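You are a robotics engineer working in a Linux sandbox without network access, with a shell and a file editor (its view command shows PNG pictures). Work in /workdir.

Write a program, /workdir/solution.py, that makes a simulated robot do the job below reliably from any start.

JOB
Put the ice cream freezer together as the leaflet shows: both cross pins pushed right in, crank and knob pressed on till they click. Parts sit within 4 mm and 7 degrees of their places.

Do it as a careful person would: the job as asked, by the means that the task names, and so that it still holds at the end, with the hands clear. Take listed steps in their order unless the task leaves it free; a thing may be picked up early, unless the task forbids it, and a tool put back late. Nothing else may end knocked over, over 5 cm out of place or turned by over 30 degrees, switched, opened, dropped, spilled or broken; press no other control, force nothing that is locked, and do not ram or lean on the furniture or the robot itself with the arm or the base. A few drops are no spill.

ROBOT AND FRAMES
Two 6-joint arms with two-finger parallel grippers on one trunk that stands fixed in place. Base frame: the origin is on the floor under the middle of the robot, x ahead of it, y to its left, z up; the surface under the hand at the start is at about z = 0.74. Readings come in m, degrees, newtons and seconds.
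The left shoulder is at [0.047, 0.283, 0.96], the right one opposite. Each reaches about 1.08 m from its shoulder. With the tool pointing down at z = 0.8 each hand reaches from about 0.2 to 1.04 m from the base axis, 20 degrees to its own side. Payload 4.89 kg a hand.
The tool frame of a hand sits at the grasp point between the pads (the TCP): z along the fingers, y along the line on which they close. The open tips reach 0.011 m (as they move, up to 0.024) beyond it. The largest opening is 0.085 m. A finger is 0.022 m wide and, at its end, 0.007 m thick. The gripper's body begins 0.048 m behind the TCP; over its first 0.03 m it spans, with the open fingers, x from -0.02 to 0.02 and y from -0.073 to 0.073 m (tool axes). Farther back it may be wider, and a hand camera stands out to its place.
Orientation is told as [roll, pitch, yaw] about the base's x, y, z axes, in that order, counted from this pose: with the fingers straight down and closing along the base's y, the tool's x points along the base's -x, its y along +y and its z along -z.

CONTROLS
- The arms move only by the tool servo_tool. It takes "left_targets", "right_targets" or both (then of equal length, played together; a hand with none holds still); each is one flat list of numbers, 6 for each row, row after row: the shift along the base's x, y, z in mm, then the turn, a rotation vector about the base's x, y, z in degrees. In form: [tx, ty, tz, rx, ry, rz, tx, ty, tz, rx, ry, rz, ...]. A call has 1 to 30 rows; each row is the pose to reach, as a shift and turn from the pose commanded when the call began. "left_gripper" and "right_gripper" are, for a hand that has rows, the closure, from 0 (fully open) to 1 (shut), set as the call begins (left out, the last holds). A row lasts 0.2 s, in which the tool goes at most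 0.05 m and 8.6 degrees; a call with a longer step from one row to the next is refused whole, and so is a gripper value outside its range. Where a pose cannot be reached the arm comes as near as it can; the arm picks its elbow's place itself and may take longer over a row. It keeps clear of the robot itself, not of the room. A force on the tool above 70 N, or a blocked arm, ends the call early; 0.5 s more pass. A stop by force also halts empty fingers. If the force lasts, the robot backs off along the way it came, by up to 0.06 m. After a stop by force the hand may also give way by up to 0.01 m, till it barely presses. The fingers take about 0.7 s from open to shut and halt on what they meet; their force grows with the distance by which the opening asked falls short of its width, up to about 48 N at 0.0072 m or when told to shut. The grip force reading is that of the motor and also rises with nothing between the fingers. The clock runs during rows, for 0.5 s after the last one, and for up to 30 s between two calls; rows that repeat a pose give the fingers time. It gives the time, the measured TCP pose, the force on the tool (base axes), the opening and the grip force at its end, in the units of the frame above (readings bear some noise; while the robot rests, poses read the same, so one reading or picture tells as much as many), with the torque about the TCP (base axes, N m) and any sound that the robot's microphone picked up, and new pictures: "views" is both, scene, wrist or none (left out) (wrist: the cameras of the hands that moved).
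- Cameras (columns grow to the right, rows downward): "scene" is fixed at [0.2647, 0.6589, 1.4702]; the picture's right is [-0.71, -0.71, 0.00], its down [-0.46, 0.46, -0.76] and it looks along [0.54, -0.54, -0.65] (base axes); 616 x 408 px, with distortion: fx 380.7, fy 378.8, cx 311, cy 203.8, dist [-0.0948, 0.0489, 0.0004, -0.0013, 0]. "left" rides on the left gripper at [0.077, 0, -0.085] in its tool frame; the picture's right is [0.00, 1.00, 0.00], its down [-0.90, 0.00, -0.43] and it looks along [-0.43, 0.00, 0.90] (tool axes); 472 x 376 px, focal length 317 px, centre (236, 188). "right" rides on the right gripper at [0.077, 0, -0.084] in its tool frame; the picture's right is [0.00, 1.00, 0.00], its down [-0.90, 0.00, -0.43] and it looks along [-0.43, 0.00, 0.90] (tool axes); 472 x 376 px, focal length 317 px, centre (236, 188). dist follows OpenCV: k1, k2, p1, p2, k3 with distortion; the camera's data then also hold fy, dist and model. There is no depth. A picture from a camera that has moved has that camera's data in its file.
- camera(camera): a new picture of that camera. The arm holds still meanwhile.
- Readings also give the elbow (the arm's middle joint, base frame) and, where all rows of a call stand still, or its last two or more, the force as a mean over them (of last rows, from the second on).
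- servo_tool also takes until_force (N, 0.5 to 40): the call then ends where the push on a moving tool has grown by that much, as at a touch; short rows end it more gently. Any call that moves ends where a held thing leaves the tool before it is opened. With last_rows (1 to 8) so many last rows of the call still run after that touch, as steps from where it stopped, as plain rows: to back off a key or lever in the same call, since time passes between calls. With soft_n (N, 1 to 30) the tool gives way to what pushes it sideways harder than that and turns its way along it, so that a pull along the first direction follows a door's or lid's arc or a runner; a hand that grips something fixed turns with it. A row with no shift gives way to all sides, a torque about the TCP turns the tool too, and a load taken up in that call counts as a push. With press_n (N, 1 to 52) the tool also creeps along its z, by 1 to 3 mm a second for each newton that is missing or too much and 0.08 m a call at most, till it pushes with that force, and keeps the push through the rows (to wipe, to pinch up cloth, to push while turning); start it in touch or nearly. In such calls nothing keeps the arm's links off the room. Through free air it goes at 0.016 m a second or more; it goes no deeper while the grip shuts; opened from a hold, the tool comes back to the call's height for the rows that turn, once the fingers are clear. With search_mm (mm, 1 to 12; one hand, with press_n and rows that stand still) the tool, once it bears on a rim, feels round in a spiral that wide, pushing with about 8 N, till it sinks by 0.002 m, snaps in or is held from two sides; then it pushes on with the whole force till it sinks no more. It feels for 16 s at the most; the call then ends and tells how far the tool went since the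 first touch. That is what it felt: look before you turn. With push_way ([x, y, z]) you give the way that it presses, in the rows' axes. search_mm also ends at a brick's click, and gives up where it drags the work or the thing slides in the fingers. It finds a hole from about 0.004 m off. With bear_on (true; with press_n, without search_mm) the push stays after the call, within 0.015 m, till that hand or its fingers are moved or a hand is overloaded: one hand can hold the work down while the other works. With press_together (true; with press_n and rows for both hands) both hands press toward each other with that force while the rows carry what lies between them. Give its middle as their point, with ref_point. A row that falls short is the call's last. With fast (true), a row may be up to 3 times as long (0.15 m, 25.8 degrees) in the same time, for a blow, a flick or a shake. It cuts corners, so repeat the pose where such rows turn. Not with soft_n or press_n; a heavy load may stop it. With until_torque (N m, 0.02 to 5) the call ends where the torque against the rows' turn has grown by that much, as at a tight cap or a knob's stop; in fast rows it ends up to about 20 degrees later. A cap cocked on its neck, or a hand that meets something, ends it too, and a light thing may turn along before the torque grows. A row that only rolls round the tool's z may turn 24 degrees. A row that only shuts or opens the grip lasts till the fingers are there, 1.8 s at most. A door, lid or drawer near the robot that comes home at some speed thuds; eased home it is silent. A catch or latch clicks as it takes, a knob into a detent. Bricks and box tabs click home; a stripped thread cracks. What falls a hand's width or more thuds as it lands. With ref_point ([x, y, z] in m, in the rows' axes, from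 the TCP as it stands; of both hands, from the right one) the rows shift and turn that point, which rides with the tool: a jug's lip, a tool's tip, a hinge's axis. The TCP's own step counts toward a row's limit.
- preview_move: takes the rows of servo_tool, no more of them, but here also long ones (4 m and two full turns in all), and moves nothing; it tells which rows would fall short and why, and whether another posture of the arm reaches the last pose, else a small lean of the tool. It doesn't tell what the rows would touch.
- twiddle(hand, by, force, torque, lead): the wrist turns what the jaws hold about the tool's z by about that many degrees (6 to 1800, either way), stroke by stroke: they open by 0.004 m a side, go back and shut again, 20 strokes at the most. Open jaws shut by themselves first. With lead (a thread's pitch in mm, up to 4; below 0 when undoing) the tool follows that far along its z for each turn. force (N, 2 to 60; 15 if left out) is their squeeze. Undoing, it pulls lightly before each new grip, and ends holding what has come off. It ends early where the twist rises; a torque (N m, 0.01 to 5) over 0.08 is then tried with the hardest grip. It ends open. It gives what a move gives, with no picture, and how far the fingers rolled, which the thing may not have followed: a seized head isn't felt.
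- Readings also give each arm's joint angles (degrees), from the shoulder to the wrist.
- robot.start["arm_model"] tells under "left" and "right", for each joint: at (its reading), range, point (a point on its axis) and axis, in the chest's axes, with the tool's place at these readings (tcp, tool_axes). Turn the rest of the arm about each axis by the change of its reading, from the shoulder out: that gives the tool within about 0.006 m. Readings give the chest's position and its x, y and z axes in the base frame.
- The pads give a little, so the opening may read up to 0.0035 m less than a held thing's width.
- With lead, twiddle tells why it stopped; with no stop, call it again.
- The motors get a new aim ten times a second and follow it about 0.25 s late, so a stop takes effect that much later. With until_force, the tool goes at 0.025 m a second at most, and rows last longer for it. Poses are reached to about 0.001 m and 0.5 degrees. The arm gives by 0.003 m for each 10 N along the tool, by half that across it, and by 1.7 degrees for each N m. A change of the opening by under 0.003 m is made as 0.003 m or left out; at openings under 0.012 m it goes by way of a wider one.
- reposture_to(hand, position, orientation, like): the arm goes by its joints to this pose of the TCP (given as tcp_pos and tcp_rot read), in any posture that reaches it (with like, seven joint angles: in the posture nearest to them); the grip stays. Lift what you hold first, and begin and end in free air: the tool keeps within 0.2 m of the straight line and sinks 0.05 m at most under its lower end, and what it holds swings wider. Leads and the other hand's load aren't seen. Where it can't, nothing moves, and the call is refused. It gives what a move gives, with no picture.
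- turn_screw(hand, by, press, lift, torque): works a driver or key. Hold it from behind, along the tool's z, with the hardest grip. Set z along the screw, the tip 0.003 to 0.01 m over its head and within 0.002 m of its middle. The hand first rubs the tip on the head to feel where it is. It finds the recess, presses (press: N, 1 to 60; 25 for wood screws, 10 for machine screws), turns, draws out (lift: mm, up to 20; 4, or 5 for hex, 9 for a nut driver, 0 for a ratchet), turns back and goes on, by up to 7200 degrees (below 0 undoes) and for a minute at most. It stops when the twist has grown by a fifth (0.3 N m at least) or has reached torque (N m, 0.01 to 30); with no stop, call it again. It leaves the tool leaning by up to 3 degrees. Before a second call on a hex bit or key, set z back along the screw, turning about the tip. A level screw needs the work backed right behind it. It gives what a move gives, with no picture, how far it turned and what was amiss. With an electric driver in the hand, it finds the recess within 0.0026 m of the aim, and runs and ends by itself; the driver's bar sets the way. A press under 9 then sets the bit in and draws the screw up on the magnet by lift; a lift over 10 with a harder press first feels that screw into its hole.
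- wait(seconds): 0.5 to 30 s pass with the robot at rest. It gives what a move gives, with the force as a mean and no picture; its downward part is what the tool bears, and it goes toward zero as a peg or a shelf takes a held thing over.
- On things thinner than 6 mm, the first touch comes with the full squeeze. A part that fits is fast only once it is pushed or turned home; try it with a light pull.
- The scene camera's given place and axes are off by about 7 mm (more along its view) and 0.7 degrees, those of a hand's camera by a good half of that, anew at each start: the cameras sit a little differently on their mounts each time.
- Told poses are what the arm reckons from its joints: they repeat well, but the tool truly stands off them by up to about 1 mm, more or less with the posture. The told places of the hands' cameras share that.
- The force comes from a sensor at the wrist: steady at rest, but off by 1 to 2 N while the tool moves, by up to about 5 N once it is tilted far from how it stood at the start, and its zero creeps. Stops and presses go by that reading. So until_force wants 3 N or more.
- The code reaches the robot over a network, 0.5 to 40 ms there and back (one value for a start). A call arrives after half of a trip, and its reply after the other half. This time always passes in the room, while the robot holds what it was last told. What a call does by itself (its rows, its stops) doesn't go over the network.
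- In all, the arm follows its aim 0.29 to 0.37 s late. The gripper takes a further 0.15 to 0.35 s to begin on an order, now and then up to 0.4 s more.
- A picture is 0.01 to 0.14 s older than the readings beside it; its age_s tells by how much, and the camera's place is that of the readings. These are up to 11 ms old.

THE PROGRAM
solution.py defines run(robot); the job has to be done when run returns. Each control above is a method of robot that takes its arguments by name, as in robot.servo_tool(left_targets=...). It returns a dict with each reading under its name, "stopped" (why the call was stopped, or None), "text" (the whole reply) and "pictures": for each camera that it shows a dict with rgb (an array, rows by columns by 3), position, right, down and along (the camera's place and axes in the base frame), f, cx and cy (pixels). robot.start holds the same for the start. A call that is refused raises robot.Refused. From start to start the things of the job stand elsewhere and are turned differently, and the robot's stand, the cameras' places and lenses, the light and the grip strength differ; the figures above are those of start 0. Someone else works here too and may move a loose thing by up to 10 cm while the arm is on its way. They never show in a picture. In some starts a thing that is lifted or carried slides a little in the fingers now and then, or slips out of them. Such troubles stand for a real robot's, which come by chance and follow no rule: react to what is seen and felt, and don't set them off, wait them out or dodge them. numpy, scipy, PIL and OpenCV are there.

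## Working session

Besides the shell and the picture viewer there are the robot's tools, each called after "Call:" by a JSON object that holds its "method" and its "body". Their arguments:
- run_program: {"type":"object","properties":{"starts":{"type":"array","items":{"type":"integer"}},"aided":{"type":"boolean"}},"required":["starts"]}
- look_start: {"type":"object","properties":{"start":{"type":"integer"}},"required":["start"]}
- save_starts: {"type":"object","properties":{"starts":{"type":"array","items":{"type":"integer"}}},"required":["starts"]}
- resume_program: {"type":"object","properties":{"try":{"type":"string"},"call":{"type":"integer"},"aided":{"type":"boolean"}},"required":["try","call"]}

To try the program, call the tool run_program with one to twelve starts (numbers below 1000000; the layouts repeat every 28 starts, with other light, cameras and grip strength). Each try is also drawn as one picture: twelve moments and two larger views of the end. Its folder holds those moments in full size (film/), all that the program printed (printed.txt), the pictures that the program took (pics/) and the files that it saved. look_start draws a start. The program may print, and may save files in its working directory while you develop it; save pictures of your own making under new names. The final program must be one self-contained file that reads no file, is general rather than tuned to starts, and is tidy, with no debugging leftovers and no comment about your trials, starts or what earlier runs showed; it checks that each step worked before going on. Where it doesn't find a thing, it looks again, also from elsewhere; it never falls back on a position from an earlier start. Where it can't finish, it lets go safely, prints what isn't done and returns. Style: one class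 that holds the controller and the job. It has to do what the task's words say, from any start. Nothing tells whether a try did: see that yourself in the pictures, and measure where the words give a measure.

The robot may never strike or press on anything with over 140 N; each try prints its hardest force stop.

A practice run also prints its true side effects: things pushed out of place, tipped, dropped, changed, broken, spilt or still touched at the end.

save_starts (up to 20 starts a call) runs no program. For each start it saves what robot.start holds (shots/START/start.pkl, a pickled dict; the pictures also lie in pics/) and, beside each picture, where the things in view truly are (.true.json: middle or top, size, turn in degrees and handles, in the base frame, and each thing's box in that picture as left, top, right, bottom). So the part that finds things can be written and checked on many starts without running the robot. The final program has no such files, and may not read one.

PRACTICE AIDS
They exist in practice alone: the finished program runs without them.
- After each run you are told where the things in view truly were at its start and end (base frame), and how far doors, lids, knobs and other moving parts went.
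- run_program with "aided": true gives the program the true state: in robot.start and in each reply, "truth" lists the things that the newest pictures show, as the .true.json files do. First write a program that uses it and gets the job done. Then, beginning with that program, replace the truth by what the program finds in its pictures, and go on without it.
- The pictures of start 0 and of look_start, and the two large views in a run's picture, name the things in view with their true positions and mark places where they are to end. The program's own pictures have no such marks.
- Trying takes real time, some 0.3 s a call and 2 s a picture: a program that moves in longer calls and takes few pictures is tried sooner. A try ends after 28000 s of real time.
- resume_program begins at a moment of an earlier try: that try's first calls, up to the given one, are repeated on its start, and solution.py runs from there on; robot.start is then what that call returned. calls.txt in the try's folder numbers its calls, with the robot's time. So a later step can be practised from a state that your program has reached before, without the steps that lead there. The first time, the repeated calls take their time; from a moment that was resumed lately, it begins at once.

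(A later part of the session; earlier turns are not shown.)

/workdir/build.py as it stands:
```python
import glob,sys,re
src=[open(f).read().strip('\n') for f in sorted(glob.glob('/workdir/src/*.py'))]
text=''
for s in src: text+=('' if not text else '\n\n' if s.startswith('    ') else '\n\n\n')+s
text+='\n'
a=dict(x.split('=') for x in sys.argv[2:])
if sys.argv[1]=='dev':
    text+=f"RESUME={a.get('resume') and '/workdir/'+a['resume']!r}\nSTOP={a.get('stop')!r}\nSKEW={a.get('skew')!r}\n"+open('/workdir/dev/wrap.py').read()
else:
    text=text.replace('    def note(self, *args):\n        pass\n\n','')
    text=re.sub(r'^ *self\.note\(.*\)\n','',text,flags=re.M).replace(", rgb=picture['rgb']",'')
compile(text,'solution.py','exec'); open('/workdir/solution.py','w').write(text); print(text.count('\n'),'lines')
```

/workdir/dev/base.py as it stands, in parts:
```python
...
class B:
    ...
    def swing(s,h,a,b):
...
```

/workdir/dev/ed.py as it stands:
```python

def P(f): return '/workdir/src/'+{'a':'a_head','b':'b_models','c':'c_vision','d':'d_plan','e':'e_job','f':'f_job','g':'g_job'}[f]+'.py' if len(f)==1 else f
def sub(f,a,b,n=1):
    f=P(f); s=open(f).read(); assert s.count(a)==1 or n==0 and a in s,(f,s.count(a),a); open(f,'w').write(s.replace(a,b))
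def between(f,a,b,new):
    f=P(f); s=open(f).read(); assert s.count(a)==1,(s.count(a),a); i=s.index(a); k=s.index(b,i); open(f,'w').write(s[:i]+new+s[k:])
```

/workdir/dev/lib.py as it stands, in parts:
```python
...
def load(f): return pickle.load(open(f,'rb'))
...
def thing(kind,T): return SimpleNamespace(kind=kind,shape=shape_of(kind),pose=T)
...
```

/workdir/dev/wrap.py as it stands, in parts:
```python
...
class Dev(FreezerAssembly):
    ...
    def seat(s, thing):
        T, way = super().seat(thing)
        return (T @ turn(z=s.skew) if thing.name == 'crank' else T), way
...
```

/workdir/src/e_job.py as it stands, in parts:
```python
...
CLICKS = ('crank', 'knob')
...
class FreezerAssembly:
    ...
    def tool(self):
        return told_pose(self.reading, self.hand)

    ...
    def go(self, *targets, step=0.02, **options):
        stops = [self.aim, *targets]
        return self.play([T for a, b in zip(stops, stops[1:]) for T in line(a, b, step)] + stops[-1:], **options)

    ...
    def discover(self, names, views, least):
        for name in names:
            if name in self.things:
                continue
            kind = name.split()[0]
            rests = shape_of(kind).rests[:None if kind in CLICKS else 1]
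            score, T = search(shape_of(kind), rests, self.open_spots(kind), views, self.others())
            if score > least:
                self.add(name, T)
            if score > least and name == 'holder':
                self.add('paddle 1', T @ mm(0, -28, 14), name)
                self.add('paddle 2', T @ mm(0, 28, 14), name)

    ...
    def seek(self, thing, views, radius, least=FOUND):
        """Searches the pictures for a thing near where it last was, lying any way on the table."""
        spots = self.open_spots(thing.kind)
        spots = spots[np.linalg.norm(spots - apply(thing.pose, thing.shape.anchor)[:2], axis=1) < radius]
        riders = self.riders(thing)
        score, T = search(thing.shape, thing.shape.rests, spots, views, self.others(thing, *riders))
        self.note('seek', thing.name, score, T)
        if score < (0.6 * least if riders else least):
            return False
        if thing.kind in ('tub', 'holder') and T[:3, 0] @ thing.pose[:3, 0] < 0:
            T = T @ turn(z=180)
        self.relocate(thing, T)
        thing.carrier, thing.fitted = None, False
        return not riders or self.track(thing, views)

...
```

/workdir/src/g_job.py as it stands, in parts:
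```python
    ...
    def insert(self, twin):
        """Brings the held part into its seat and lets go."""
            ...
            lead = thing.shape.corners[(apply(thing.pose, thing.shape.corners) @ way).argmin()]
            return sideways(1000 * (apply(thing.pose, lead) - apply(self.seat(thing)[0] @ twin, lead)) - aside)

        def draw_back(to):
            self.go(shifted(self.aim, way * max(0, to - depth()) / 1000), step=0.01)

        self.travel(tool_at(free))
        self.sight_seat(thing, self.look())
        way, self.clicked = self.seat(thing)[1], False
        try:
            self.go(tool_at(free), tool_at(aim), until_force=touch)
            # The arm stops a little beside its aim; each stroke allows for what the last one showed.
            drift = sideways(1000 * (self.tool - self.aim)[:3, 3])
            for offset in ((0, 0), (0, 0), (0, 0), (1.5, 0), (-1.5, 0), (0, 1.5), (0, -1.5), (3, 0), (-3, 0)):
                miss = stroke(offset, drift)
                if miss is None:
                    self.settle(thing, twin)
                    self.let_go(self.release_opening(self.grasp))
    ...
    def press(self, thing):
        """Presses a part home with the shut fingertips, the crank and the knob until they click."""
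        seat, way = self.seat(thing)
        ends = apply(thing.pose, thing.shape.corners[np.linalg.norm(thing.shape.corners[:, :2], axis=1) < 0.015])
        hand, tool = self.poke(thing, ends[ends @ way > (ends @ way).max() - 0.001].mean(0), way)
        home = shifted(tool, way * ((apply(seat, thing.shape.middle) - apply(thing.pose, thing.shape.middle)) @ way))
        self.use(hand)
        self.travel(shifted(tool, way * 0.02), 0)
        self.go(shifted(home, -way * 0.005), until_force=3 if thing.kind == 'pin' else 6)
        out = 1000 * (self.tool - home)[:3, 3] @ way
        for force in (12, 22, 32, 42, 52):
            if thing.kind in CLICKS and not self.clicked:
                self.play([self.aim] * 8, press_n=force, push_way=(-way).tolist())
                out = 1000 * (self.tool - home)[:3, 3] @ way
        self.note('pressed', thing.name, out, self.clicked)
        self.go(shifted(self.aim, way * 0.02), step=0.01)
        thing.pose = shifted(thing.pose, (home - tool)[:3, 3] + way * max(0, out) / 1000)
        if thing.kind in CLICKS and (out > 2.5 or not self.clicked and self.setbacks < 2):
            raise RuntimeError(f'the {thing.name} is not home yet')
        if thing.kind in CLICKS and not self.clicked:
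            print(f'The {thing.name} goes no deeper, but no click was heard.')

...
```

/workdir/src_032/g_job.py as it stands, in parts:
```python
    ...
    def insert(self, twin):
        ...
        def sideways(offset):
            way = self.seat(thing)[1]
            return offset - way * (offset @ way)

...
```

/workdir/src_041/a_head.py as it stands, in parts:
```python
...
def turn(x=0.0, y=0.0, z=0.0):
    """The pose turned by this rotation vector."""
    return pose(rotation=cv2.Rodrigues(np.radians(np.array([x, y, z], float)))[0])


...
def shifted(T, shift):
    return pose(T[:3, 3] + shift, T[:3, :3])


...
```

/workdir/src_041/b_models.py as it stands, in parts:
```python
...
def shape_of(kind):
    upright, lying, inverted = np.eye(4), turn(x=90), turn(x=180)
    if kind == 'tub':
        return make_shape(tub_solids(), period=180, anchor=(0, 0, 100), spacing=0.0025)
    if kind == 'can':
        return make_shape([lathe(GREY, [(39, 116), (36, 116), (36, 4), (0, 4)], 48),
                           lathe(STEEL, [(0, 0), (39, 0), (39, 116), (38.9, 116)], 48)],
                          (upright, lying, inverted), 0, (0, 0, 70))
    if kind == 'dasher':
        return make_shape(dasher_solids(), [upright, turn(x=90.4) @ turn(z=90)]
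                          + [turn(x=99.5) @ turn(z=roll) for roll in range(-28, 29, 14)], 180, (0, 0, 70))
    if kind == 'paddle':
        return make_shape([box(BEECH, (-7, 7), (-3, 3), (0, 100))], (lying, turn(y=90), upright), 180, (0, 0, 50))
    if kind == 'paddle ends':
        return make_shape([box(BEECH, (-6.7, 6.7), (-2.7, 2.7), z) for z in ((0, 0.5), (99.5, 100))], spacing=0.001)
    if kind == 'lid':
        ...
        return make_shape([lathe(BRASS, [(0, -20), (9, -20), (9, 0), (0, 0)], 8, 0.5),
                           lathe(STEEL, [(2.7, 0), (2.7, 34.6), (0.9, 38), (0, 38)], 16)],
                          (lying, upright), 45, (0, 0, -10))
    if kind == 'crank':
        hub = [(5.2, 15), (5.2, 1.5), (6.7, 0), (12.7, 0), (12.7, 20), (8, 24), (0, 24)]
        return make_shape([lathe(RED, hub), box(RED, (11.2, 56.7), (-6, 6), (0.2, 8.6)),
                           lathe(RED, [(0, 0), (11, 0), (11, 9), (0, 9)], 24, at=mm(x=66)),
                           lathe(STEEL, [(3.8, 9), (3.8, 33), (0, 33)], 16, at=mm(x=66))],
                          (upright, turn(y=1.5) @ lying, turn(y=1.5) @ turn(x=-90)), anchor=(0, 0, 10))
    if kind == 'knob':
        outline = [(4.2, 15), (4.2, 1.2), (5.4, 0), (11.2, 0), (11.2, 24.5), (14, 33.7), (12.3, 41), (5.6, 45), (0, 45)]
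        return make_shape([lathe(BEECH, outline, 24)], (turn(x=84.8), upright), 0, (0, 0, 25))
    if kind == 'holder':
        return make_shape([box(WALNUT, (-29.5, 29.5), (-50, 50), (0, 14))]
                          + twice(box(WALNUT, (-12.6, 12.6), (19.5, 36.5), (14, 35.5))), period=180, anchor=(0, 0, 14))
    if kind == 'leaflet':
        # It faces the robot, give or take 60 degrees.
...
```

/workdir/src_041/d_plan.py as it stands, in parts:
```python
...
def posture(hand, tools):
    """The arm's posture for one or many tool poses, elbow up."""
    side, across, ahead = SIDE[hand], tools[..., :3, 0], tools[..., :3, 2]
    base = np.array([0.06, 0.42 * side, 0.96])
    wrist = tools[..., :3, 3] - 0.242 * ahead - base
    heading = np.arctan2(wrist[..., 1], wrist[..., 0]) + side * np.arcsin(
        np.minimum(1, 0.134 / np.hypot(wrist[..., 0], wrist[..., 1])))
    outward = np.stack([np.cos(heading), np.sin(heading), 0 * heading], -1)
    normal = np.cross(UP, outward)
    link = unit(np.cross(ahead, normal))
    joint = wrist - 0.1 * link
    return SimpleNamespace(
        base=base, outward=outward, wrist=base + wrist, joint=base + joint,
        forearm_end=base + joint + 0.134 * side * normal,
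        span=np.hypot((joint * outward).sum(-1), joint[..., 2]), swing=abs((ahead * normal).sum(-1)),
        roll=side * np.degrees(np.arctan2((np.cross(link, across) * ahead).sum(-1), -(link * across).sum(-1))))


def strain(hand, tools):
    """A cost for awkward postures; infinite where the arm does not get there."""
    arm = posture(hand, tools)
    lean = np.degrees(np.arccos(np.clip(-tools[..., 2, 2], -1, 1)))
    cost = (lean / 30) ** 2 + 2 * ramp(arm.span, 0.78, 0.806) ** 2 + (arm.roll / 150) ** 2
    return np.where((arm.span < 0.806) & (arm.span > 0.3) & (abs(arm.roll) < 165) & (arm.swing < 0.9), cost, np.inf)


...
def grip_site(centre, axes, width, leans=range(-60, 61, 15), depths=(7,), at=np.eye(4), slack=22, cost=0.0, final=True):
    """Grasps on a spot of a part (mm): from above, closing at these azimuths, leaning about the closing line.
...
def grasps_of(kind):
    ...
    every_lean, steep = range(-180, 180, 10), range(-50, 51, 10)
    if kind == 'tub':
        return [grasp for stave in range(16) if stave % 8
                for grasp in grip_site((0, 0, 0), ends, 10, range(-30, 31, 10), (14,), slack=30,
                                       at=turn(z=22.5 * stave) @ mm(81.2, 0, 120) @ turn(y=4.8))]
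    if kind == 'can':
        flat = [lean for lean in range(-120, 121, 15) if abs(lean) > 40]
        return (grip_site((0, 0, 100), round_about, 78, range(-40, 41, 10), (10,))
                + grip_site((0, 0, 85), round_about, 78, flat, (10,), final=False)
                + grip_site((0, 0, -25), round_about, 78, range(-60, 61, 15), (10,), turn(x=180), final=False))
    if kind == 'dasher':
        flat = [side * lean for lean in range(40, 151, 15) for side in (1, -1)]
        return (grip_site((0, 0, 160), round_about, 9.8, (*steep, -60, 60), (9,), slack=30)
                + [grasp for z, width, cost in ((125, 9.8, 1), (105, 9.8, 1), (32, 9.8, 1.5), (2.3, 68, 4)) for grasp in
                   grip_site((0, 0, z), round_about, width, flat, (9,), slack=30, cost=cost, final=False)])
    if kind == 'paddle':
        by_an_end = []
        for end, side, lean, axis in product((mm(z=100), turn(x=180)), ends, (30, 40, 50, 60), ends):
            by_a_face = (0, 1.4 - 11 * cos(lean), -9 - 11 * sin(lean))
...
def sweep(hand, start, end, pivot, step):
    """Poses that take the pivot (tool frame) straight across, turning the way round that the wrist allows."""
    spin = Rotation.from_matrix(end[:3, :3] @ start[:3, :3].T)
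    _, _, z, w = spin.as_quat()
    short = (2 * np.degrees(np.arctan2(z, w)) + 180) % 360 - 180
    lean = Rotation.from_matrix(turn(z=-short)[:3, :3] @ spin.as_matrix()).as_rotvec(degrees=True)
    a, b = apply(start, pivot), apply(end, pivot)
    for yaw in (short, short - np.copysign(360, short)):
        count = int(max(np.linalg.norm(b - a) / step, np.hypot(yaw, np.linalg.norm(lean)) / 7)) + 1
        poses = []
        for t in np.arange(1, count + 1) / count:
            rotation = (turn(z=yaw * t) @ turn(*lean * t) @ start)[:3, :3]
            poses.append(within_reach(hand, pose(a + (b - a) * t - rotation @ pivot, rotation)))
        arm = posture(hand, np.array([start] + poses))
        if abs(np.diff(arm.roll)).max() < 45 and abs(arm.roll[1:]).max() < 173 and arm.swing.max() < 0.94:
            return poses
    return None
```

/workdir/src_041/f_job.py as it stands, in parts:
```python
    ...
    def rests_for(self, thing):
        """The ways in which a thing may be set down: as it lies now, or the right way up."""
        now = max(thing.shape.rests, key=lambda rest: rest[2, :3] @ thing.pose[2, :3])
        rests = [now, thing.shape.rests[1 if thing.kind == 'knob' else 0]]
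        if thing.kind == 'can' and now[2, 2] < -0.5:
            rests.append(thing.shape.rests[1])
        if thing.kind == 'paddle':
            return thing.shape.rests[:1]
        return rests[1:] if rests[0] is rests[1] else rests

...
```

```bash
cd /workdir; cat > /tmp/e.py <<'EOF'
import sys; sys.path.insert(0,'/workdir/dev')
from ed import *
sub('d',"swing=abs((ahead * normal).sum(-1)),","swing=side * (ahead * normal).sum(-1),")
sub('d',"""    return np.where((arm.span < 0.806) & (arm.span > 0.3) & (abs(arm.roll) < 165) & (arm.swing < 0.9), cost, np.inf)
""","""    free = (arm.span > 0.3) & (arm.span < 0.806) & (abs(arm.roll) < 165) & (arm.swing > -0.9) & (arm.swing < 0.77)
    return np.where(free, cost, np.inf)
""")
sub('d',"""        if abs(np.diff(arm.roll)).max() < 45 and abs(arm.roll[1:]).max() < 173 and arm.swing.max() < 0.94:
""","""        if (abs(np.diff(arm.roll)).max() < 45 and abs(arm.roll[1:]).max() < 173
                and -0.94 < arm.swing[1:].min() and arm.swing[1:].max() < 0.81):
""")
sub('d','''    """The arm's posture for one or many tool poses, elbow up."""''','''    """The arm's posture for one or many tool poses, elbow up; swing is how far the hand points to its own side."""''')
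sub('d',"""                + grip_site((0, 0, 85), round_about, 78, flat, (10,), final=False)
                + grip_site((0, 0, -25), round_about, 78, range(-60, 61, 15), (10,), turn(x=180), final=False))
""","""                + grip_site((0, 0, 85), round_about, 78, flat, (10,), final=False))
""")
sub('b',"(upright, lying, inverted), 0, (0, 0, 70))","(upright, lying), 0, (0, 0, 70))")
sub('b',"""                          (upright, turn(y=1.5) @ lying, turn(y=1.5) @ turn(x=-90)), anchor=(0, 0, 10))""",
"""                          (upright, turn(y=1.5) @ lying, turn(y=1.5) @ turn(x=-90), inverted @ turn(y=7.3)),
                          anchor=(0, 0, 10))""")
sub('f',"""        if thing.kind == 'can' and now[2, 2] < -0.5:
            rests.append(thing.shape.rests[1])
""","")
sub('e',"rests[:None if kind in CLICKS else 1]","rests[:3 if kind in CLICKS else 1]")
sub('g',"""        thing.carrier, thing.fitted = None, False
        self.go(shifted(self.aim, lift), step=0.01)""","""        thing.carrier, thing.fitted, self.clicked = None, False, False
        self.go(shifted(self.aim, lift), step=0.01)""")
sub('g',"""        way, self.clicked = self.seat(thing)[1], False
""","""        way, self.clicked = self.seat(thing)[1], False
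""")
sub('g',"""        self.go(shifted(home, -way * 0.005), until_force=3 if thing.kind == 'pin' else 6)
""","""        if not self.go(shifted(home, -way * 0.006), until_force=3 if thing.kind == 'pin' else 6):
            self.go(shifted(tool, way * 0.02))
            thing.lost = True
            raise RuntimeError(f'the {thing.name} is not in its seat')
""")
EOF
python /tmp/e.py; python build.py dev; ls dev/*.py; cat dev/off.py
```

```text
1999 lines
dev/base.py
dev/cr.py
dev/e1.py
dev/e2.py
dev/e3.py
dev/e_a.py
dev/e_b.py
dev/e_c.py
dev/e_d.py
dev/ed.py
dev/geo.py
dev/hand.py
dev/joint.py
dev/lib.py
dev/lint.py
dev/lug.py
dev/m.py
dev/mc.py
dev/mem.py
dev/mkstate.py
dev/models.py
dev/off.py
dev/ov1.py
dev/p1.py
dev/pd.py
dev/show.py
dev/sk.py
dev/slips.py
dev/st.py
dev/st2.py
dev/sv.py
dev/swing.py
dev/t1.py
dev/t2.py
dev/t3.py
dev/t4.py
dev/t5.py
dev/t6.py
dev/t7.py
dev/tab.py
dev/tip.py
dev/u.py
dev/wrap.py
# offline stub of the robot with perfect perception
from lib import *
import json
exec(''.join(open(f).read() for f in sorted(glob.glob('/workdir/src/[e-z]_*.py'))))
def rpy(T): return Rotation.from_matrix(T[:3,:3]@DOWN[:3,:3].T).as_euler('xyz',degrees=True)
def desc(T): return f"({T[0,3]:.2f},{T[1,3]:.2f} lean {np.degrees(np.arccos(-T[2,2].clip(-1,1))):.0f} yaw {rpy(T)[2]:.0f})"
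VERB=os.environ.get('V')
class Off(FreezerAssembly):
    def __init__(s):
        st={'pictures':{h:dict(right=[1,0,0],down=[0,1,0],along=[0,0,1],position=[0,0,0]) for h in SIDE}}
        s.reading=st
        for h in SIDE: s.put(h,tool_pose((0.42,0.6*SIDE[h],1.12)),MAX_OPENING)
        super().__init__(SimpleNamespace(start=st,Refused=ZeroDivisionError)); s.rows=0; s.log=[]; s.want=None
    def put(s,h,T,w): s.reading.update({h+'_tcp_pos':T[:3,3],h+'_tcp_rot':rpy(T),h+'_width':w,h+'_wrist_force':[0,0,0],'stopped':None})
    def play(s,poses,opening=None,**k):
        if not poses: return False
        w=s.opening if opening is None else opening
        if opening==0 and s.want: w=s.want.width-0.0007
        for a,b in zip([s.aim]+poses,poses): assert gap(a,b)[0]<=50 and gap(a,b)[1]<=8.6,gap(a,b)
        if posture(s.hand,np.array(poses)).span.max()>0.814: s.log.append('OUT OF REACH')
        s.rows+=len(poses); s.put(s.hand,poses[-1],w); s.aim=poses[-1]
        if 'press_n' in k: s.clicked=True
        if s.load: s.load.pose=s.tool@s.in_hand
        return False
    def look(s): return SimpleNamespace(tool=s.aim,camera=s.aim@mm(77,0,-85)@turn(y=-25.5))
    def review(s,*a): pass
    def survey(s,*a): return []
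    def track(s,*a,**k): return True
    def find_label(s,*a): return True
    def standing_out(s,*a): return 0.0
    def measure_load(s,*a): pass
    def take_stock(s): pass
    def grip(s,t,m,*a,**k): s.want=m.grasp; r=super().grip(t,m,*a,**k); s.want=None; return r
    def drag(s,t):
        s.log.append('DRAG '+t.name)
        try: super().drag(t)
        finally: t.lost=False
        if t.kind in('pin','paddle') and t.pose[2,:3]@t.shape.rests[0][2,:3]<0.9 and abs(t.pose[2,1])<0.9 or t.kind=='pin' and t.pose[2,2]>0.9:
            t.pose=shifted(turn(z=s.chance.uniform(0,360))@t.shape.rests[0],np.r_[apply(t.pose,t.shape.middle)[:2],TABLE]) if t.kind=='pin' else levelled(t.shape,t.pose@turn(z=90),TABLE)
    def note(s,*a):
        if a[0]=='plan': s.log.append(f'{a[1]}[{a[4][0]}{a[2]} {a[3]:.1f}]'+(desc(a[5])+desc(a[6]) if VERB else ''))
        if a[0]=='site': s.log.append(f'site{a[1].round(2)}{a[2] or ""}')
def fit(shape,T,*a,**k): return T
def agreement(*a): return 1,1
def from_state(f):
    state,snap,n=load(f); j=Off(); j.table=state['table']
    for name,(T,fitted,lost,c) in snap.items(): j.add(name,T,c if isinstance(c,str) else None); vars(j.things[name]).update(fitted=fitted,lost=lost)
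    return j
```

```bash
cd /workdir; python - <<'EOF'
import sys; sys.path.insert(0,'/workdir/dev')
from ed import *
sub('g',"        way, self.clicked = self.seat(thing)[1], False\n","        way = self.seat(thing)[1]\n")
EOF
python build.py dev; cd dev; cat t6.py; echo; cat t7.py; nproc; (seq 0 27 | OMP_NUM_THREADS=1 timeout 560 xargs -P 2 -n 1 python t5.py) 2>&1 | cut -c1-200
```

```text
1999 lines
from off import *
for f,n in (('../runs/028_start43/state_84.pkl','dasher'),('../runs/028_start45/state_133.pkl','lid')):
    j=from_state(f); t=j.things[n]; print(n,t.pose[:3,3],j.things['tub'].pose[:3,3],j.things['leaflet'].pose[:3,3])
    G=grasps_of(t.kind); rows=[]
    for h in SIDE:
        for g in G:
            T=t.pose@g.pose
            c=max(strain(h,X) for X in (T,shifted(T,UP*LIFT),T@mm(z=-BACK)))
            if np.isfinite(c) and headroom(T,g.width)>0.001 and T[2,2]<-0.3 and suits(g,t.shape):
                rows.append((float(c),h,desc(T),j.crowding(t,t.pose,h,g,None,j.cloud(j.others(t))),[o.name for o in j.others(t) if np.isinf(j.crowding(t,t.pose,h,g,None,j.cloud([o])))]))
    print(len(rows)); [print(r) for r in sorted(rows)[:6]]

from off import *
j=from_state('../runs/019_start8/state_158.pkl'); t=j.things['pin 1']
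for n,q in j.things.items(): print(n,(q.pose[:3,3]*1000).round(),q.pose[:3,2].round(2))
seat,way=j.seat(t); print('to stand',j.plan(t,j.stands(t)) is not None)
S=j.stands(t); p=t.pose; t.pose=S[0][0]; print('from stand',j.plan(t,[(seat@w,0) for w in j.twins(t)],way,S) is not None, j.log)
2
Trying again: the crank is not in its seat
Traceback (most recent call last):
  File "/workdir/dev/t5.py", line 23, in <module>
    j=layout(st); t0=time.time(); j.run(); print(st,f'{time.time()-t0:.0f}s rows {j.rows}',' '.join(j.log if VERB or os.environ.get('A') else [x for x in j.log if not re.search(r'\[[lr]0 [0-4]\.',x)])
                                  ~~~~~^^
  File "<string>", line 1042, in run
  File "<string>", line 936, in persist
  File "<string>", line 393, in locate
  File "<string>", line 361, in seek
  File "/workdir/src/c_vision.py", line 264, in search
    masks = [unexplained(view, others) for view in views]
             ~~~~~~~~~~~^^^^^^^^^^^^^^
  File "/workdir/src/c_vision.py", line 226, in unexplained
    taken = np.zeros(view.free.shape, np.uint8)
                     ^^^^^^^^^
AttributeError: 'types.SimpleNamespace' object has no attribute 'free'
Trying again: the crank is not in its seat
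Traceback (most recent call last):
  File "/workdir/dev/t5.py", line 23, in <module>
    j=layout(st); t0=time.time(); j.run(); print(st,f'{time.time()-t0:.0f}s rows {j.rows}',' '.join(j.log if VERB or os.environ.get('A') else [x for x in j.log if not re.search(r'\[[lr]0 [0-4]\.',x)])
                                  ~~~~~^^
  File "<string>", line 1042, in run
  File "<string>", line 936, in persist
  File "<string>", line 393, in locate
  File "<string>", line 361, in seek
  File "/workdir/src/c_vision.py", line 264, in search
    masks = [unexplained(view, others) for view in views]
             ~~~~~~~~~~~^^^^^^^^^^^^^^
  File "/workdir/src/c_vision.py", line 226, in unexplained
    taken = np.zeros(view.free.shape, np.uint8)
                     ^^^^^^^^^
AttributeError: 'types.SimpleNamespace' object has no attribute 'free'
Trying again: the crank is not in its seat
Traceback (most recent call last):
  File "/workdir/dev/t5.py", line 23, in <module>
    j=layout(st); t0=time.time(); j.run(); print(st,f'{time.time()-t0:.0f}s rows {j.rows}',' '.join(j.log if VERB or os.environ.get('A') else [x for x in j.log if not re.search(r'\[[lr]0 [0-4]\.',x)])
                                  ~~~~~^^
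  File "<string>", line 1042, in run
  File "<string>", line 936, in persist
  File "<string>", line 393, in locate
  File "<string>", line 361, in seek
  File "/workdir/src/c_vision.py", line 264, in search
    masks = [unexplained(view, others) for view in views]
             ~~~~~~~~~~~^^^^^^^^^^^^^^
  File "/workdir/src/c_vision.py", line 226, in unexplained
    taken = np.zeros(view.free.shape, np.uint8)
                     ^^^^^^^^^
AttributeError: 'types.SimpleNamespace' object has no attribute 'free'
Trying again: the crank is not in its seat
Traceback (most recent call last):
  File "/workdir/dev/t5.py", line 23, in <module>
    j=layout(st); t0=time.time(); j.run(); print(st,f'{time.time()-t0:.0f}s rows {j.rows}',' '.join(j.log if VERB or os.environ.get('A') else [x for x in j.log if not re.search(r'\[[lr]0 [0-4]\.',x)])
                                  ~~~~~^^
  File "<string>", line 1042, in run
  File "<string>", line 936, in persist
  File "<string>", line 393, in locate
  File "<string>", line 361, in seek
  File "/workdir/src/c_vision.py", line 264, in search
    masks = [unexplained(view, others) for view in views]
             ~~~~~~~~~~~^^^^^^^^^^^^^^
  File "/workdir/src/c_vision.py", line 226, in unexplained
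    taken = np.zeros(view.free.shape, np.uint8)
                     ^^^^^^^^^
AttributeError: 'types.SimpleNamespace' object has no attribute 'free'
Trying again: the crank is not in its seat
Traceback (most recent call last):
  File "/workdir/dev/t5.py", line 23, in <module>
    j=layout(st); t0=time.time(); j.run(); print(st,f'{time.time()-t0:.0f}s rows {j.rows}',' '.join(j.log if VERB or os.environ.get('A') else [x for x in j.log if not re.search(r'\[[lr]0 [0-4]\.',x)])
                                  ~~~~~^^
  File "<string>", line 1042, in run
  File "<string>", line 936, in persist
  File "<string>", line 393, in locate
  File "<string>", line 361, in seek
  File "/workdir/src/c_vision.py", line 264, in search
    masks = [unexplained(view, others) for view in views]
             ~~~~~~~~~~~^^^^^^^^^^^^^^
  File "/workdir/src/c_vision.py", line 226, in unexplained
    taken = np.zeros(view.free.shape, np.uint8)
                     ^^^^^^^^^
AttributeError: 'types.SimpleNamespace' object has no attribute 'free'
Trying again: the crank is not in its seat
Traceback (most recent call last):
  File "/workdir/dev/t5.py", line 23, in <module>
    j=layout(st); t0=time.time(); j.run(); print(st,f'{time.time()-t0:.0f}s rows {j.rows}',' '.join(j.log if VERB or os.environ.get('A') else [x for x in j.log if not re.search(r'\[[lr]0 [0-4]\.',x)])
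                                  ~~~~~^^
  File "<string>", line 1042, in run
  File "<string>", line 936, in persist
  File "<string>", line 393, in locate
  File "<string>", line 361, in seek
  File "/workdir/src/c_vision.py", line 264, in search
    masks = [unexplained(view, others) for view in views]
             ~~~~~~~~~~~^^^^^^^^^^^^^^
  File "/workdir/src/c_vision.py", line 226, in unexplained
    taken = np.zeros(view.free.shape, np.uint8)
                     ^^^^^^^^^
AttributeError: 'types.SimpleNamespace' object has no attribute 'free'
Trying again: the crank is not in its seat
Traceback (most recent call last):
  File "/workdir/dev/t5.py", line 23, in <module>
    j=layout(st); t0=time.time(); j.run(); print(st,f'{time.time()-t0:.0f}s rows {j.rows}',' '.join(j.log if VERB or os.environ.get('A') else [x for x in j.log if not re.search(r'\[[lr]0 [0-4]\.',x)])
                                  ~~~~~^^
  File "<string>", line 1042, in run
  File "<string>", line 936, in persist
  File "<string>", line 393, in locate
  File "<string>", line 361, in seek
  File "/workdir/src/c_vision.py", line 264, in search
    masks = [unexplained(view, others) for view in views]
             ~~~~~~~~~~~^^^^^^^^^^^^^^
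  File "/workdir/src/c_vision.py", line 226, in unexplained
    taken = np.zeros(view.free.shape, np.uint8)
                     ^^^^^^^^^
AttributeError: 'types.SimpleNamespace' object has no attribute 'free'
Trying again: the crank is not in its seat
Traceback (most recent call last):
  File "/workdir/dev/t5.py", line 23, in <module>
    j=layout(st); t0=time.time(); j.run(); print(st,f'{time.time()-t0:.0f}s rows {j.rows}',' '.join(j.log if VERB or os.environ.get('A') else [x for x in j.log if not re.search(r'\[[lr]0 [0-4]\.',x)])
                                  ~~~~~^^
  File "<string>", line 1042, in run
  File "<string>", line 936, in persist
  File "<string>", line 393, in locate
  File "<string>", line 361, in seek
  File "/workdir/src/c_vision.py", line 264, in search
    masks = [unexplained(view, others) for view in views]
             ~~~~~~~~~~~^^^^^^^^^^^^^^
  File "/workdir/src/c_vision.py", line 226, in unexplained
    taken = np.zeros(view.free.shape, np.uint8)
                     ^^^^^^^^^
AttributeError: 'types.SimpleNamespace' object has no attribute 'free'
Trying again: the crank is not in its seat
Traceback (most recent call last):
  File "/workdir/dev/t5.py", line 23, in <module>
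    j=layout(st); t0=time.time(); j.run(); print(st,f'{time.time()-t0:.0f}s rows {j.rows}',' '.join(j.log if VERB or os.environ.get('A') else [x for x in j.log if not re.search(r'\[[lr]0 [0-4]\.',x)])
                                  ~~~~~^^
  File "<string>", line 1042, in run
  File "<string>", line 936, in persist
  File "<string>", line 393, in locate
  File "<string>", line 361, in seek
  File "/workdir/src/c_vision.py", line 264, in search
    masks = [unexplained(view, others) for view in views]
             ~~~~~~~~~~~^^^^^^^^^^^^^^
  File "/workdir/src/c_vision.py", line 226, in unexplained
    taken = np.zeros(view.free.shape, np.uint8)
                     ^^^^^^^^^
AttributeError: 'types.SimpleNamespace' object has no attribute 'free'
Trying again: the crank is not in its seat
Traceback (most recent call last):
  File "/workdir/dev/t5.py", line 23, in <module>
    j=layout(st); t0=time.time(); j.run(); print(st,f'{time.time()-t0:.0f}s rows {j.rows}',' '.join(j.log if VERB or os.environ.get('A') else [x for x in j.log if not re.search(r'\[[lr]0 [0-4]\.',x)])
                                  ~~~~~^^
  File "<string>", line 1042, in run
  File "<string>", line 936, in persist
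  File "<string>", line 393, in locate
  File "<string>", line 361, in seek
  File "/workdir/src/c_vision.py", line 264, in search
    masks = [unexplained(view, others) for view in views]
             ~~~~~~~~~~~^^^^^^^^^^^^^^
  File "/workdir/src/c_vision.py", line 226, in unexplained
    taken = np.zeros(view.free.shape, np.uint8)
                     ^^^^^^^^^
AttributeError: 'types.SimpleNamespace' object has no attribute 'free'
Trying again: the crank is not in its seat
Traceback (most recent call last):
  File "/workdir/dev/t5.py", line 23, in <module>
    j=layout(st); t0=time.time(); j.run(); print(st,f'{time.time()-t0:.0f}s rows {j.rows}',' '.join(j.log if VERB or os.environ.get('A') else [x for x in j.log if not re.search(r'\[[lr]0 [0-4]\.',x)])
                                  ~~~~~^^
  File "<string>", line 1042, in run
  File "<string>", line 936, in persist
  File "<string>", line 393, in locate
  File "<string>", line 361, in seek
  File "/workdir/src/c_vision.py", line 264, in search
    masks = [unexplained(view, others) for view in views]
             ~~~~~~~~~~~^^^^^^^^^^^^^^
  File "/workdir/src/c_vision.py", line 226, in unexplained
    taken = np.zeros(view.free.shape, np.uint8)
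                     ^^^^^^^^^
AttributeError: 'types.SimpleNamespace' object has no attribute 'free'
Trying again: the crank is not in its seat
Traceback (most recent call last):
  File "/workdir/dev/t5.py", line 23, in <module>
    j=layout(st); t0=time.time(); j.run(); print(st,f'{time.time()-t0:.0f}s rows {j.rows}',' '.join(j.log if VERB or os.environ.get('A') else [x for x in j.log if not re.search(r'\[[lr]0 [0-4]\.',x)])
                                  ~~~~~^^
  File "<string>", line 1042, in run
  File "<string>", line 936, in persist
  File "<string>", line 393, in locate
  File "<string>", line 361, in seek
  File "/workdir/src/c_vision.py", line 264, in search
    masks = [unexplained(view, others) for view in views]
             ~~~~~~~~~~~^^^^^^^^^^^^^^
  File "/workdir/src/c_vision.py", line 226, in unexplained
    taken = np.zeros(view.free.shape, np.uint8)
                     ^^^^^^^^^
AttributeError: 'types.SimpleNamespace' object has no attribute 'free'
Trying again: the crank is not in its seat
Traceback (most recent call last):
  File "/workdir/dev/t5.py", line 23, in <module>
    j=layout(st); t0=time.time(); j.run(); print(st,f'{time.time()-t0:.0f}s rows {j.rows}',' '.join(j.log if VERB or os.environ.get('A') else [x for x in j.log if not re.search(r'\[[lr]0 [0-4]\.',x)])
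                                  ~~~~~^^
  File "<string>", line 1042, in run
  File "<string>", line 936, in persist
  File "<string>", line 393, in locate
  File "<string>", line 361, in seek
  File "/workdir/src/c_vision.py", line 264, in search
    masks = [unexplained(view, others) for view in views]
             ~~~~~~~~~~~^^^^^^^^^^^^^^
  File "/workdir/src/c_vision.py", line 226, in unexplained
    taken = np.zeros(view.free.shape, np.uint8)
                     ^^^^^^^^^
AttributeError: 'types.SimpleNamespace' object has no attribute 'free'
Trying again: the crank is not in its seat
Traceback (most recent call last):
  File "/workdir/dev/t5.py", line 23, in <module>
    j=layout(st); t0=time.time(); j.run(); print(st,f'{time.time()-t0:.0f}s rows {j.rows}',' '.join(j.log if VERB or os.environ.get('A') else [x for x in j.log if not re.search(r'\[[lr]0 [0-4]\.',x)])
                                  ~~~~~^^
  File "<string>", line 1042, in run
  File "<string>", line 936, in persist
  File "<string>", line 393, in locate
  File "<string>", line 361, in seek
  File "/workdir/src/c_vision.py", line 264, in search
    masks = [unexplained(view, others) for view in views]
             ~~~~~~~~~~~^^^^^^^^^^^^^^
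  File "/workdir/src/c_vision.py", line 226, in unexplained
    taken = np.zeros(view.free.shape, np.uint8)
                     ^^^^^^^^^
AttributeError: 'types.SimpleNamespace' object has no attribute 'free'
Trying again: the crank is not in its seat
Traceback (most recent call last):
  File "/workdir/dev/t5.py", line 23, in <module>
    j=layout(st); t0=time.time(); j.run(); print(st,f'{time.time()-t0:.0f}s rows {j.rows}',' '.join(j.log if VERB or os.environ.get('A') else [x for x in j.log if not re.search(r'\[[lr]0 [0-4]\.',x)])
                                  ~~~~~^^
  File "<string>", line 1042, in run
  File "<string>", line 936, in persist
  File "<string>", line 393, in locate
  File "<string>", line 361, in seek
  File "/workdir/src/c_vision.py", line 264, in search
    masks = [unexplained(view, others) for view in views]
             ~~~~~~~~~~~^^^^^^^^^^^^^^
  File "/workdir/src/c_vision.py", line 226, in unexplained
    taken = np.zeros(view.free.shape, np.uint8)
                     ^^^^^^^^^
AttributeError: 'types.SimpleNamespace' object has no attribute 'free'
Trying again: the crank is not in its seat
Traceback (most recent call last):
  File "/workdir/dev/t5.py", line 23, in <module>
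    j=layout(st); t0=time.time(); j.run(); print(st,f'{time.time()-t0:.0f}s rows {j.rows}',' '.join(j.log if VERB or os.environ.get('A') else [x for x in j.log if not re.search(r'\[[lr]0 [0-4]\.',x)])
                                  ~~~~~^^
  File "<string>", line 1042, in run
  File "<string>", line 936, in persist
  File "<string>", line 393, in locate
  File "<string>", line 361, in seek
  File "/workdir/src/c_vision.py", line 264, in search
    masks = [unexplained(view, others) for view in views]
             ~~~~~~~~~~~^^^^^^^^^^^^^^
  File "/workdir/src/c_vision.py", line 226, in unexplained
    taken = np.zeros(view.free.shape, np.uint8)
                     ^^^^^^^^^
AttributeError: 'types.SimpleNamespace' object has no attribute 'free'
Trying again: the crank is not in its seat
Traceback (most recent call last):
  File "/workdir/dev/t5.py", line 23, in <module>
    j=layout(st); t0=time.time(); j.run(); print(st,f'{time.time()-t0:.0f}s rows {j.rows}',' '.join(j.log if VERB or os.environ.get('A') else [x for x in j.log if not re.search(r'\[[lr]0 [0-4]\.',x)])
                                  ~~~~~^^
  File "<string>", line 1042, in run
  File "<string>", line 936, in persist
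  File "<string>", line 393, in locate
  File "<string>", line 361, in seek
  File "/workdir/src/c_vision.py", line 264, in search
    masks = [unexplained(view, others) for view in views]
             ~~~~~~~~~~~^^^^^^^^^^^^^^
  File "/workdir/src/c_vision.py", line 226, in unexplained
    taken = np.zeros(view.free.shape, np.uint8)
                     ^^^^^^^^^
AttributeError: 'types.SimpleNamespace' object has no attribute 'free'
Trying again: the crank is not in its seat
Traceback (most recent call last):
  File "/workdir/dev/t5.py", line 23, in <module>
    j=layout(st); t0=time.time(); j.run(); print(st,f'{time.time()-t0:.0f}s rows {j.rows}',' '.join(j.log if VERB or os.environ.get('A') else [x for x in j.log if not re.search(r'\[[lr]0 [0-4]\.',x)])
                                  ~~~~~^^
  File "<string>", line 1042, in run
  File "<string>", line 936, in persist
  File "<string>", line 393, in locate
  File "<string>", line 361, in seek
  File "/workdir/src/c_vision.py", line 264, in search
    masks = [unexplained(view, others) for view in views]
             ~~~~~~~~~~~^^^^^^^^^^^^^^
  File "/workdir/src/c_vision.py", line 226, in unexplained
    taken = np.zeros(view.free.shape, np.uint8)
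                     ^^^^^^^^^
AttributeError: 'types.SimpleNamespace' object has no attribute 'free'
Trying again: the crank is not in its seat
Traceback (most recent call last):
  File "/workdir/dev/t5.py", line 23, in <module>
    j=layout(st); t0=time.time(); j.run(); print(st,f'{time.time()-t0:.0f}s rows {j.rows}',' '.join(j.log if VERB or os.environ.get('A') else [x for x in j.log if not re.search(r'\[[lr]0 [0-4]\.',x)])
                                  ~~~~~^^
  File "<string>", line 1042, in run
  File "<string>", line 936, in persist
  File "<string>", line 393, in locate
  File "<string>", line 361, in seek
  File "/workdir/src/c_vision.py", line 264, in search
    masks = [unexplained(view, others) for view in views]
             ~~~~~~~~~~~^^^^^^^^^^^^^^
  File "/workdir/src/c_vision.py", line 226, in unexplained
    taken = np.zeros(view.free.shape, np.uint8)
                     ^^^^^^^^^
AttributeError: 'types.SimpleNamespace' object has no attribute 'free'
Trying again: the crank is not in its seat
Traceback (most recent call last):
  File "/workdir/dev/t5.py", line 23, in <module>
    j=layout(st); t0=time.time(); j.run(); print(st,f'{time.time()-t0:.0f}s rows {j.rows}',' '.join(j.log if VERB or os.environ.get('A') else [x for x in j.log if not re.search(r'\[[lr]0 [0-4]\.',x)])
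                                  ~~~~~^^
  File "<string>", line 1042, in run
  File "<string>", line 936, in persist
  File "<string>", line 393, in locate
  File "<string>", line 361, in seek
  File "/workdir/src/c_vision.py", line 264, in search
    masks = [unexplained(view, others) for view in views]
             ~~~~~~~~~~~^^^^^^^^^^^^^^
  File "/workdir/src/c_vision.py", line 226, in unexplained
    taken = np.zeros(view.free.shape, np.uint8)
                     ^^^^^^^^^
AttributeError: 'types.SimpleNamespace' object has no attribute 'free'
Trying again: the crank is not in its seat
Traceback (most recent call last):
  File "/workdir/dev/t5.py", line 23, in <module>
    j=layout(st); t0=time.time(); j.run(); print(st,f'{time.time()-t0:.0f}s rows {j.rows}',' '.join(j.log if VERB or os.environ.get('A') else [x for x in j.log if not re.search(r'\[[lr]0 [0-4]\.',x)])
                                  ~~~~~^^
  File "<string>", line 1042, in run
  File "<string>", line 936, in persist
  File "<string>", line 393, in locate
  File "<string>", line 361, in seek
  File "/workdir/src/c_vision.py", line 264, in search
    masks = [unexplained(view, others) for view in views]
             ~~~~~~~~~~~^^^^^^^^^^^^^^
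  File "/workdir/src/c_vision.py", line 226, in unexplained
    taken = np.zeros(view.free.shape, np.uint8)
                     ^^^^^^^^^
AttributeError: 'types.SimpleNamespace' object has no attribute 'free'
Trying again: the crank is not in its seat
Traceback (most recent call last):
  File "/workdir/dev/t5.py", line 23, in <module>
    j=layout(st); t0=time.time(); j.run(); print(st,f'{time.time()-t0:.0f}s rows {j.rows}',' '.join(j.log if VERB or os.environ.get('A') else [x for x in j.log if not re.search(r'\[[lr]0 [0-4]\.',x)])
                                  ~~~~~^^
  File "<string>", line 1042, in run
  File "<string>", line 936, in persist
  File "<string>", line 393, in locate
  File "<string>", line 361, in seek
  File "/workdir/src/c_vision.py", line 264, in search
    masks = [unexplained(view, others) for view in views]
             ~~~~~~~~~~~^^^^^^^^^^^^^^
  File "/workdir/src/c_vision.py", line 226, in unexplained
    taken = np.zeros(view.free.shape, np.uint8)
                     ^^^^^^^^^
AttributeError: 'types.SimpleNamespace' object has no attribute 'free'
Trying again: the crank is not in its seat
Traceback (most recent call last):
  File "/workdir/dev/t5.py", line 23, in <module>
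    j=layout(st); t0=time.time(); j.run(); print(st,f'{time.time()-t0:.0f}s rows {j.rows}',' '.join(j.log if VERB or os.environ.get('A') else [x for x in j.log if not re.search(r'\[[lr]0 [0-4]\.',x)])
                                  ~~~~~^^
  File "<string>", line 1042, in run
  File "<string>", line 936, in persist
  File "<string>", line 393, in locate
  File "<string>", line 361, in seek
  File "/workdir/src/c_vision.py", line 264, in search
    masks = [unexplained(view, others) for view in views]
             ~~~~~~~~~~~^^^^^^^^^^^^^^
  File "/workdir/src/c_vision.py", line 226, in unexplained
    taken = np.zeros(view.free.shape, np.uint8)
                     ^^^^^^^^^
AttributeError: 'types.SimpleNamespace' object has no attribute 'free'
Trying again: the crank is not in its seat
Traceback (most recent call last):
  File "/workdir/dev/t5.py", line 23, in <module>
    j=layout(st); t0=time.time(); j.run(); print(st,f'{time.time()-t0:.0f}s rows {j.rows}',' '.join(j.log if VERB or os.environ.get('A') else [x for x in j.log if not re.search(r'\[[lr]0 [0-4]\.',x)])
                                  ~~~~~^^
  File "<string>", line 1042, in run
  File "<string>", line 936, in persist
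  File "<string>", line 393, in locate
  File "<string>", line 361, in seek
  File "/workdir/src/c_vision.py", line 264, in search
    masks = [unexplained(view, others) for view in views]
             ~~~~~~~~~~~^^^^^^^^^^^^^^
  File "/workdir/src/c_vision.py", line 226, in unexplained
    taken = np.zeros(view.free.shape, np.uint8)
                     ^^^^^^^^^
AttributeError: 'types.SimpleNamespace' object has no attribute 'free'
Trying again: the crank is not in its seat
Traceback (most recent call last):
  File "/workdir/dev/t5.py", line 23, in <module>
    j=layout(st); t0=time.time(); j.run(); print(st,f'{time.time()-t0:.0f}s rows {j.rows}',' '.join(j.log if VERB or os.environ.get('A') else [x for x in j.log if not re.search(r'\[[lr]0 [0-4]\.',x)])
                                  ~~~~~^^
  File "<string>", line 1042, in run
  File "<string>", line 936, in persist
  File "<string>", line 393, in locate
  File "<string>", line 361, in seek
  File "/workdir/src/c_vision.py", line 264, in search
    masks = [unexplained(view, others) for view in views]
             ~~~~~~~~~~~^^^^^^^^^^^^^^
  File "/workdir/src/c_vision.py", line 226, in unexplained
    taken = np.zeros(view.free.shape, np.uint8)
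                     ^^^^^^^^^
AttributeError: 'types.SimpleNamespace' object has no attribute 'free'
Trying again: the crank is not in its seat
Traceback (most recent call last):
  File "/workdir/dev/t5.py", line 23, in <module>
    j=layout(st); t0=time.time(); j.run(); print(st,f'{time.time()-t0:.0f}s rows {j.rows}',' '.join(j.log if VERB or os.environ.get('A') else [x for x in j.log if not re.search(r'\[[lr]0 [0-4]\.',x)])
                                  ~~~~~^^
  File "<string>", line 1042, in run
  File "<string>", line 936, in persist
  File "<string>", line 393, in locate
  File "<string>", line 361, in seek
  File "/workdir/src/c_vision.py", line 264, in search
    masks = [unexplained(view, others) for view in views]
             ~~~~~~~~~~~^^^^^^^^^^^^^^
  File "/workdir/src/c_vision.py", line 226, in unexplained
    taken = np.zeros(view.free.shape, np.uint8)
                     ^^^^^^^^^
AttributeError: 'types.SimpleNamespace' object has no attribute 'free'
Trying again: the crank is not in its seat
Traceback (most recent call last):
  File "/workdir/dev/t5.py", line 23, in <module>
    j=layout(st); t0=time.time(); j.run(); print(st,f'{time.time()-t0:.0f}s rows {j.rows}',' '.join(j.log if VERB or os.environ.get('A') else [x for x in j.log if not re.search(r'\[[lr]0 [0-4]\.',x)])
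                                  ~~~~~^^
  File "<string>", line 1042, in run
  File "<string>", line 936, in persist
  File "<string>", line 393, in locate
  File "<string>", line 361, in seek
  File "/workdir/src/c_vision.py", line 264, in search
    masks = [unexplained(view, others) for view in views]
             ~~~~~~~~~~~^^^^^^^^^^^^^^
  File "/workdir/src/c_vision.py", line 226, in unexplained
    taken = np.zeros(view.free.shape, np.uint8)
                     ^^^^^^^^^
AttributeError: 'types.SimpleNamespace' object has no attribute 'free'
Trying again: the crank is not in its seat
Traceback (most recent call last):
  File "/workdir/dev/t5.py", line 23, in <module>
    j=layout(st); t0=time.time(); j.run(); print(st,f'{time.time()-t0:.0f}s rows {j.rows}',' '.join(j.log if VERB or os.environ.get('A') else [x for x in j.log if not re.search(r'\[[lr]0 [0-4]\.',x)])
                                  ~~~~~^^
  File "<string>", line 1042, in run
  File "<string>", line 936, in persist
  File "<string>", line 393, in locate
  File "<string>", line 361, in seek
  File "/workdir/src/c_vision.py", line 264, in search
    masks = [unexplained(view, others) for view in views]
             ~~~~~~~~~~~^^^^^^^^^^^^^^
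  File "/workdir/src/c_vision.py", line 226, in unexplained
    taken = np.zeros(view.free.shape, np.uint8)
                     ^^^^^^^^^
AttributeError: 'types.SimpleNamespace' object has no attribute 'free'
```

```bash
cd /workdir/dev; python - <<'EOF'
from ed import *
sub('/workdir/dev/off.py',"""        if s.load: s.load.pose=s.tool@s.in_hand
        return False""","""        if s.load: s.load.pose=s.tool@s.in_hand
        return w==0 and k.get('until_force')==6""")
EOF
(seq 0 27 | OMP_NUM_THREADS=1 timeout 560 xargs -P 2 -n 1 python t5.py) > /tmp/t5.txt 2>&1; grep -c "put together" /tmp/t5.txt; grep -v "put together" /tmp/t5.txt | cut -c1-110 | head -34
```

```text
28
1 10s rows 1233 site[0.71 0.05] site[0.71 0.05] lid[l0 -0.2] crank[r2 15.7] crank[r1 10.2] knob[r1 9.0] knob[r
0 14s rows 1409 site[0.73 0.08]['dasher'] site[0.73 0.08] site[0.73 0.08] can[l0 -0.3] lid[l0 -0.2] crank[r2 1
2 7s rows 1130 site[0.73 0.04]['can'] site[0.73 0.04] tub[l0 -0.0] site[0.73 0.04] can[l0 -0.3] lid[l0 -0.2] k
3 10s rows 1244 site[0.75 0.06]['dasher'] site[0.75 0.06] tub[l0 -0.1] site[0.75 0.06] can[l0 -0.3] dasher[l0 
4 8s rows 1247 site[0.75 0.07] site[0.75 0.07] lid[l0 -0.2] crank[r2 16.9] crank[r1 11.1] knob[r1 8.8] knob[r0
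5 8s rows 1127 site[0.75 0.01] tub[r0 -0.2] site[0.75 0.01] can[r0 -0.1] lid[l0 -0.2] knob[r1 8.7] knob[r0 -0.
6 7s rows 1158 site[0.73 0.05] site[0.73 0.05] can[l0 -0.3] lid[l0 -0.2] crank[r1 15.1] knob[r1 9.0] knob[r0 -
8 8s rows 1255 site[0.72 0.04]['pin 1'] site[0.72 0.04] tub[r0 -0.1] site[0.72 0.04] dasher[l0 -0.2] lid[l0 -0
7 8s rows 1348 site[ 0.72 -0.06]['can', 'pin 1'] site[ 0.72 -0.06]['pin 1'] site[ 0.72 -0.06] site[ 0.72 -0.06
10 6s rows 1182 site[0.73 0.11] site[0.73 0.11] lid[l0 -0.2] crank[r1 11.1] knob[r0 5.1]
9 7s rows 1200 site[0.72 0.  ]['pin 1', 'pin 2'] site[0.72 0.  ]['pin 2'] site[0.72 0.  ] tub[r0 -0.1] site[0.
11 8s rows 1300 site[0.75 0.11]['can', 'pin 1'] site[0.75 0.11]['pin 1'] site[0.75 0.11] site[0.75 0.11] lid[l
12 10s rows 1494 site[ 0.72 -0.04]['can', 'dasher', 'pin 1'] site[ 0.72 -0.04]['dasher', 'pin 1'] site[ 0.72 -
13 8s rows 1221 site[ 0.7  -0.02]['can', 'pin 1'] site[ 0.7  -0.02]['pin 1'] site[ 0.7  -0.02] tub[l0 -0.1] si
14 8s rows 1238 site[0.77 0.06] site[0.77 0.06] can[r0 -0.1] pin 1[r1 9.5] crank[r1 11.3] knob[r1 8.7] knob[r0
15 7s rows 1139 site[0.76 0.08]['can'] site[0.76 0.08] tub[l0 -0.2] site[0.76 0.08] can[l0 -0.3] lid[l0 -0.2] 
16 9s rows 1183 site[0.73 0.04] tub[r0 -0.1] site[0.73 0.04] can[r0 -0.0] lid[l0 -0.2] crank[r2 17.3] crank[r1
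17 10s rows 1252 site[0.72 0.11] site[0.72 0.11] dasher[l0 -0.1] pin 1[r1 6.0] crank[r1 10.7] knob[r1 9.1] kno
18 8s rows 1131 site[0.72 0.03]['can'] site[0.72 0.03] site[0.72 0.03] can[l0 -0.3] dasher[l0 -0.2] lid[l0 -0.
19 8s rows 1219 site[0.73 0.1 ]['can', 'lid'] site[0.73 0.1 ]['lid'] site[0.73 0.1 ] tub[l0 -0.1] site[0.73 0.
20 8s rows 1205 site[0.76 0.01]['pin 1'] site[0.76 0.01] tub[r0 -0.1] site[0.76 0.01] can[r0 -0.1] lid[l0 -0.2
22 6s rows 1079 site[0.75 0.02] tub[r0 -0.1] site[0.75 0.02] can[r0 -0.2] knob[r1 8.6] knob[r0 -0.3]
21 12s rows 1238 site[0.75 0.07] tub[r0 -0.2] site[0.75 0.07] lid[l0 -0.2] crank[r2 16.6] crank[r1 10.7] knob[
23 10s rows 1251 site[ 0.72 -0.02]['pin 1'] site[ 0.72 -0.02] tub[r0 -0.2] site[ 0.72 -0.02] can[r0 -0.0] lid[
24 8s rows 1221 site[0.75 0.05] tub[r0 -0.1] site[0.75 0.05] lid[l0 -0.2] crank[r2 16.0] crank[r1 10.4] knob[r
25 8s rows 1245 site[0.73 0.  ]['dasher'] site[0.73 0.  ] tub[l0 -0.2] site[0.73 0.  ] can[l1 11.3] can[l0 -0.
26 7s rows 1198 site[0.75 0.05]['can'] site[0.75 0.05] tub[l0 -0.0] site[0.75 0.05] can[l0 -0.3] lid[l0 -0.2] 
27 7s rows 1234 site[0.72 0.01]['can'] site[0.72 0.01] tub[l0 -0.1] site[0.72 0.01] can[l0 -0.3] dasher[l0 -0.
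```

```bash
cd /workdir; cat dev/mkstate.py; ls runs/043_start104/state*; sed -n 1,3p runs/043_start104/calls.txt; grep -nE "^ *31[0-2]\b" runs/043_start104/calls.txt | cut -c1-120
```

```text
# mkstate.py RUN call : state for resuming at a picture call (hand empty)
from show import *
run,c=sys.argv[1],int(sys.argv[2]); r=records(run)[c]
f=max((f for f in glob.glob(f'/workdir/runs/{run}/state_*.pkl') if int(f.split('_')[-1][:-4])<=c),key=lambda f:int(f.split('_')[-1][:-4]))
state,_,_=load(f); state['hand']=r['hand']
pickle.dump((state,r['after'],c),open(f'/workdir/runs/{run}/state_{c}.pkl','wb')); print(f,state['current'])
runs/043_start104/state_105.pkl
runs/043_start104/state_126.pkl
runs/043_start104/state_147.pkl
runs/043_start104/state_190.pkl
runs/043_start104/state_216.pkl
runs/043_start104/state_24.pkl
runs/043_start104/state_247.pkl
runs/043_start104/state_281.pkl
runs/043_start104/state_61.pkl
runs/043_start104/state_83.pkl
1 2.5 s servo_tool
2 4.8 s servo_tool
3 4.8 s camera
310:310 606.8 s servo_tool
311:311 608.3 s servo_tool
312:312 610.9 s servo_tool
```

```bash
cd /workdir/dev; python mkstate.py 043_start104 315; cd ..; python build.py dev resume=runs/043_start104/state_315.pkl
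```

```text
/workdir/runs/043_start104/state_281.pkl ('crank',)
1999 lines
```

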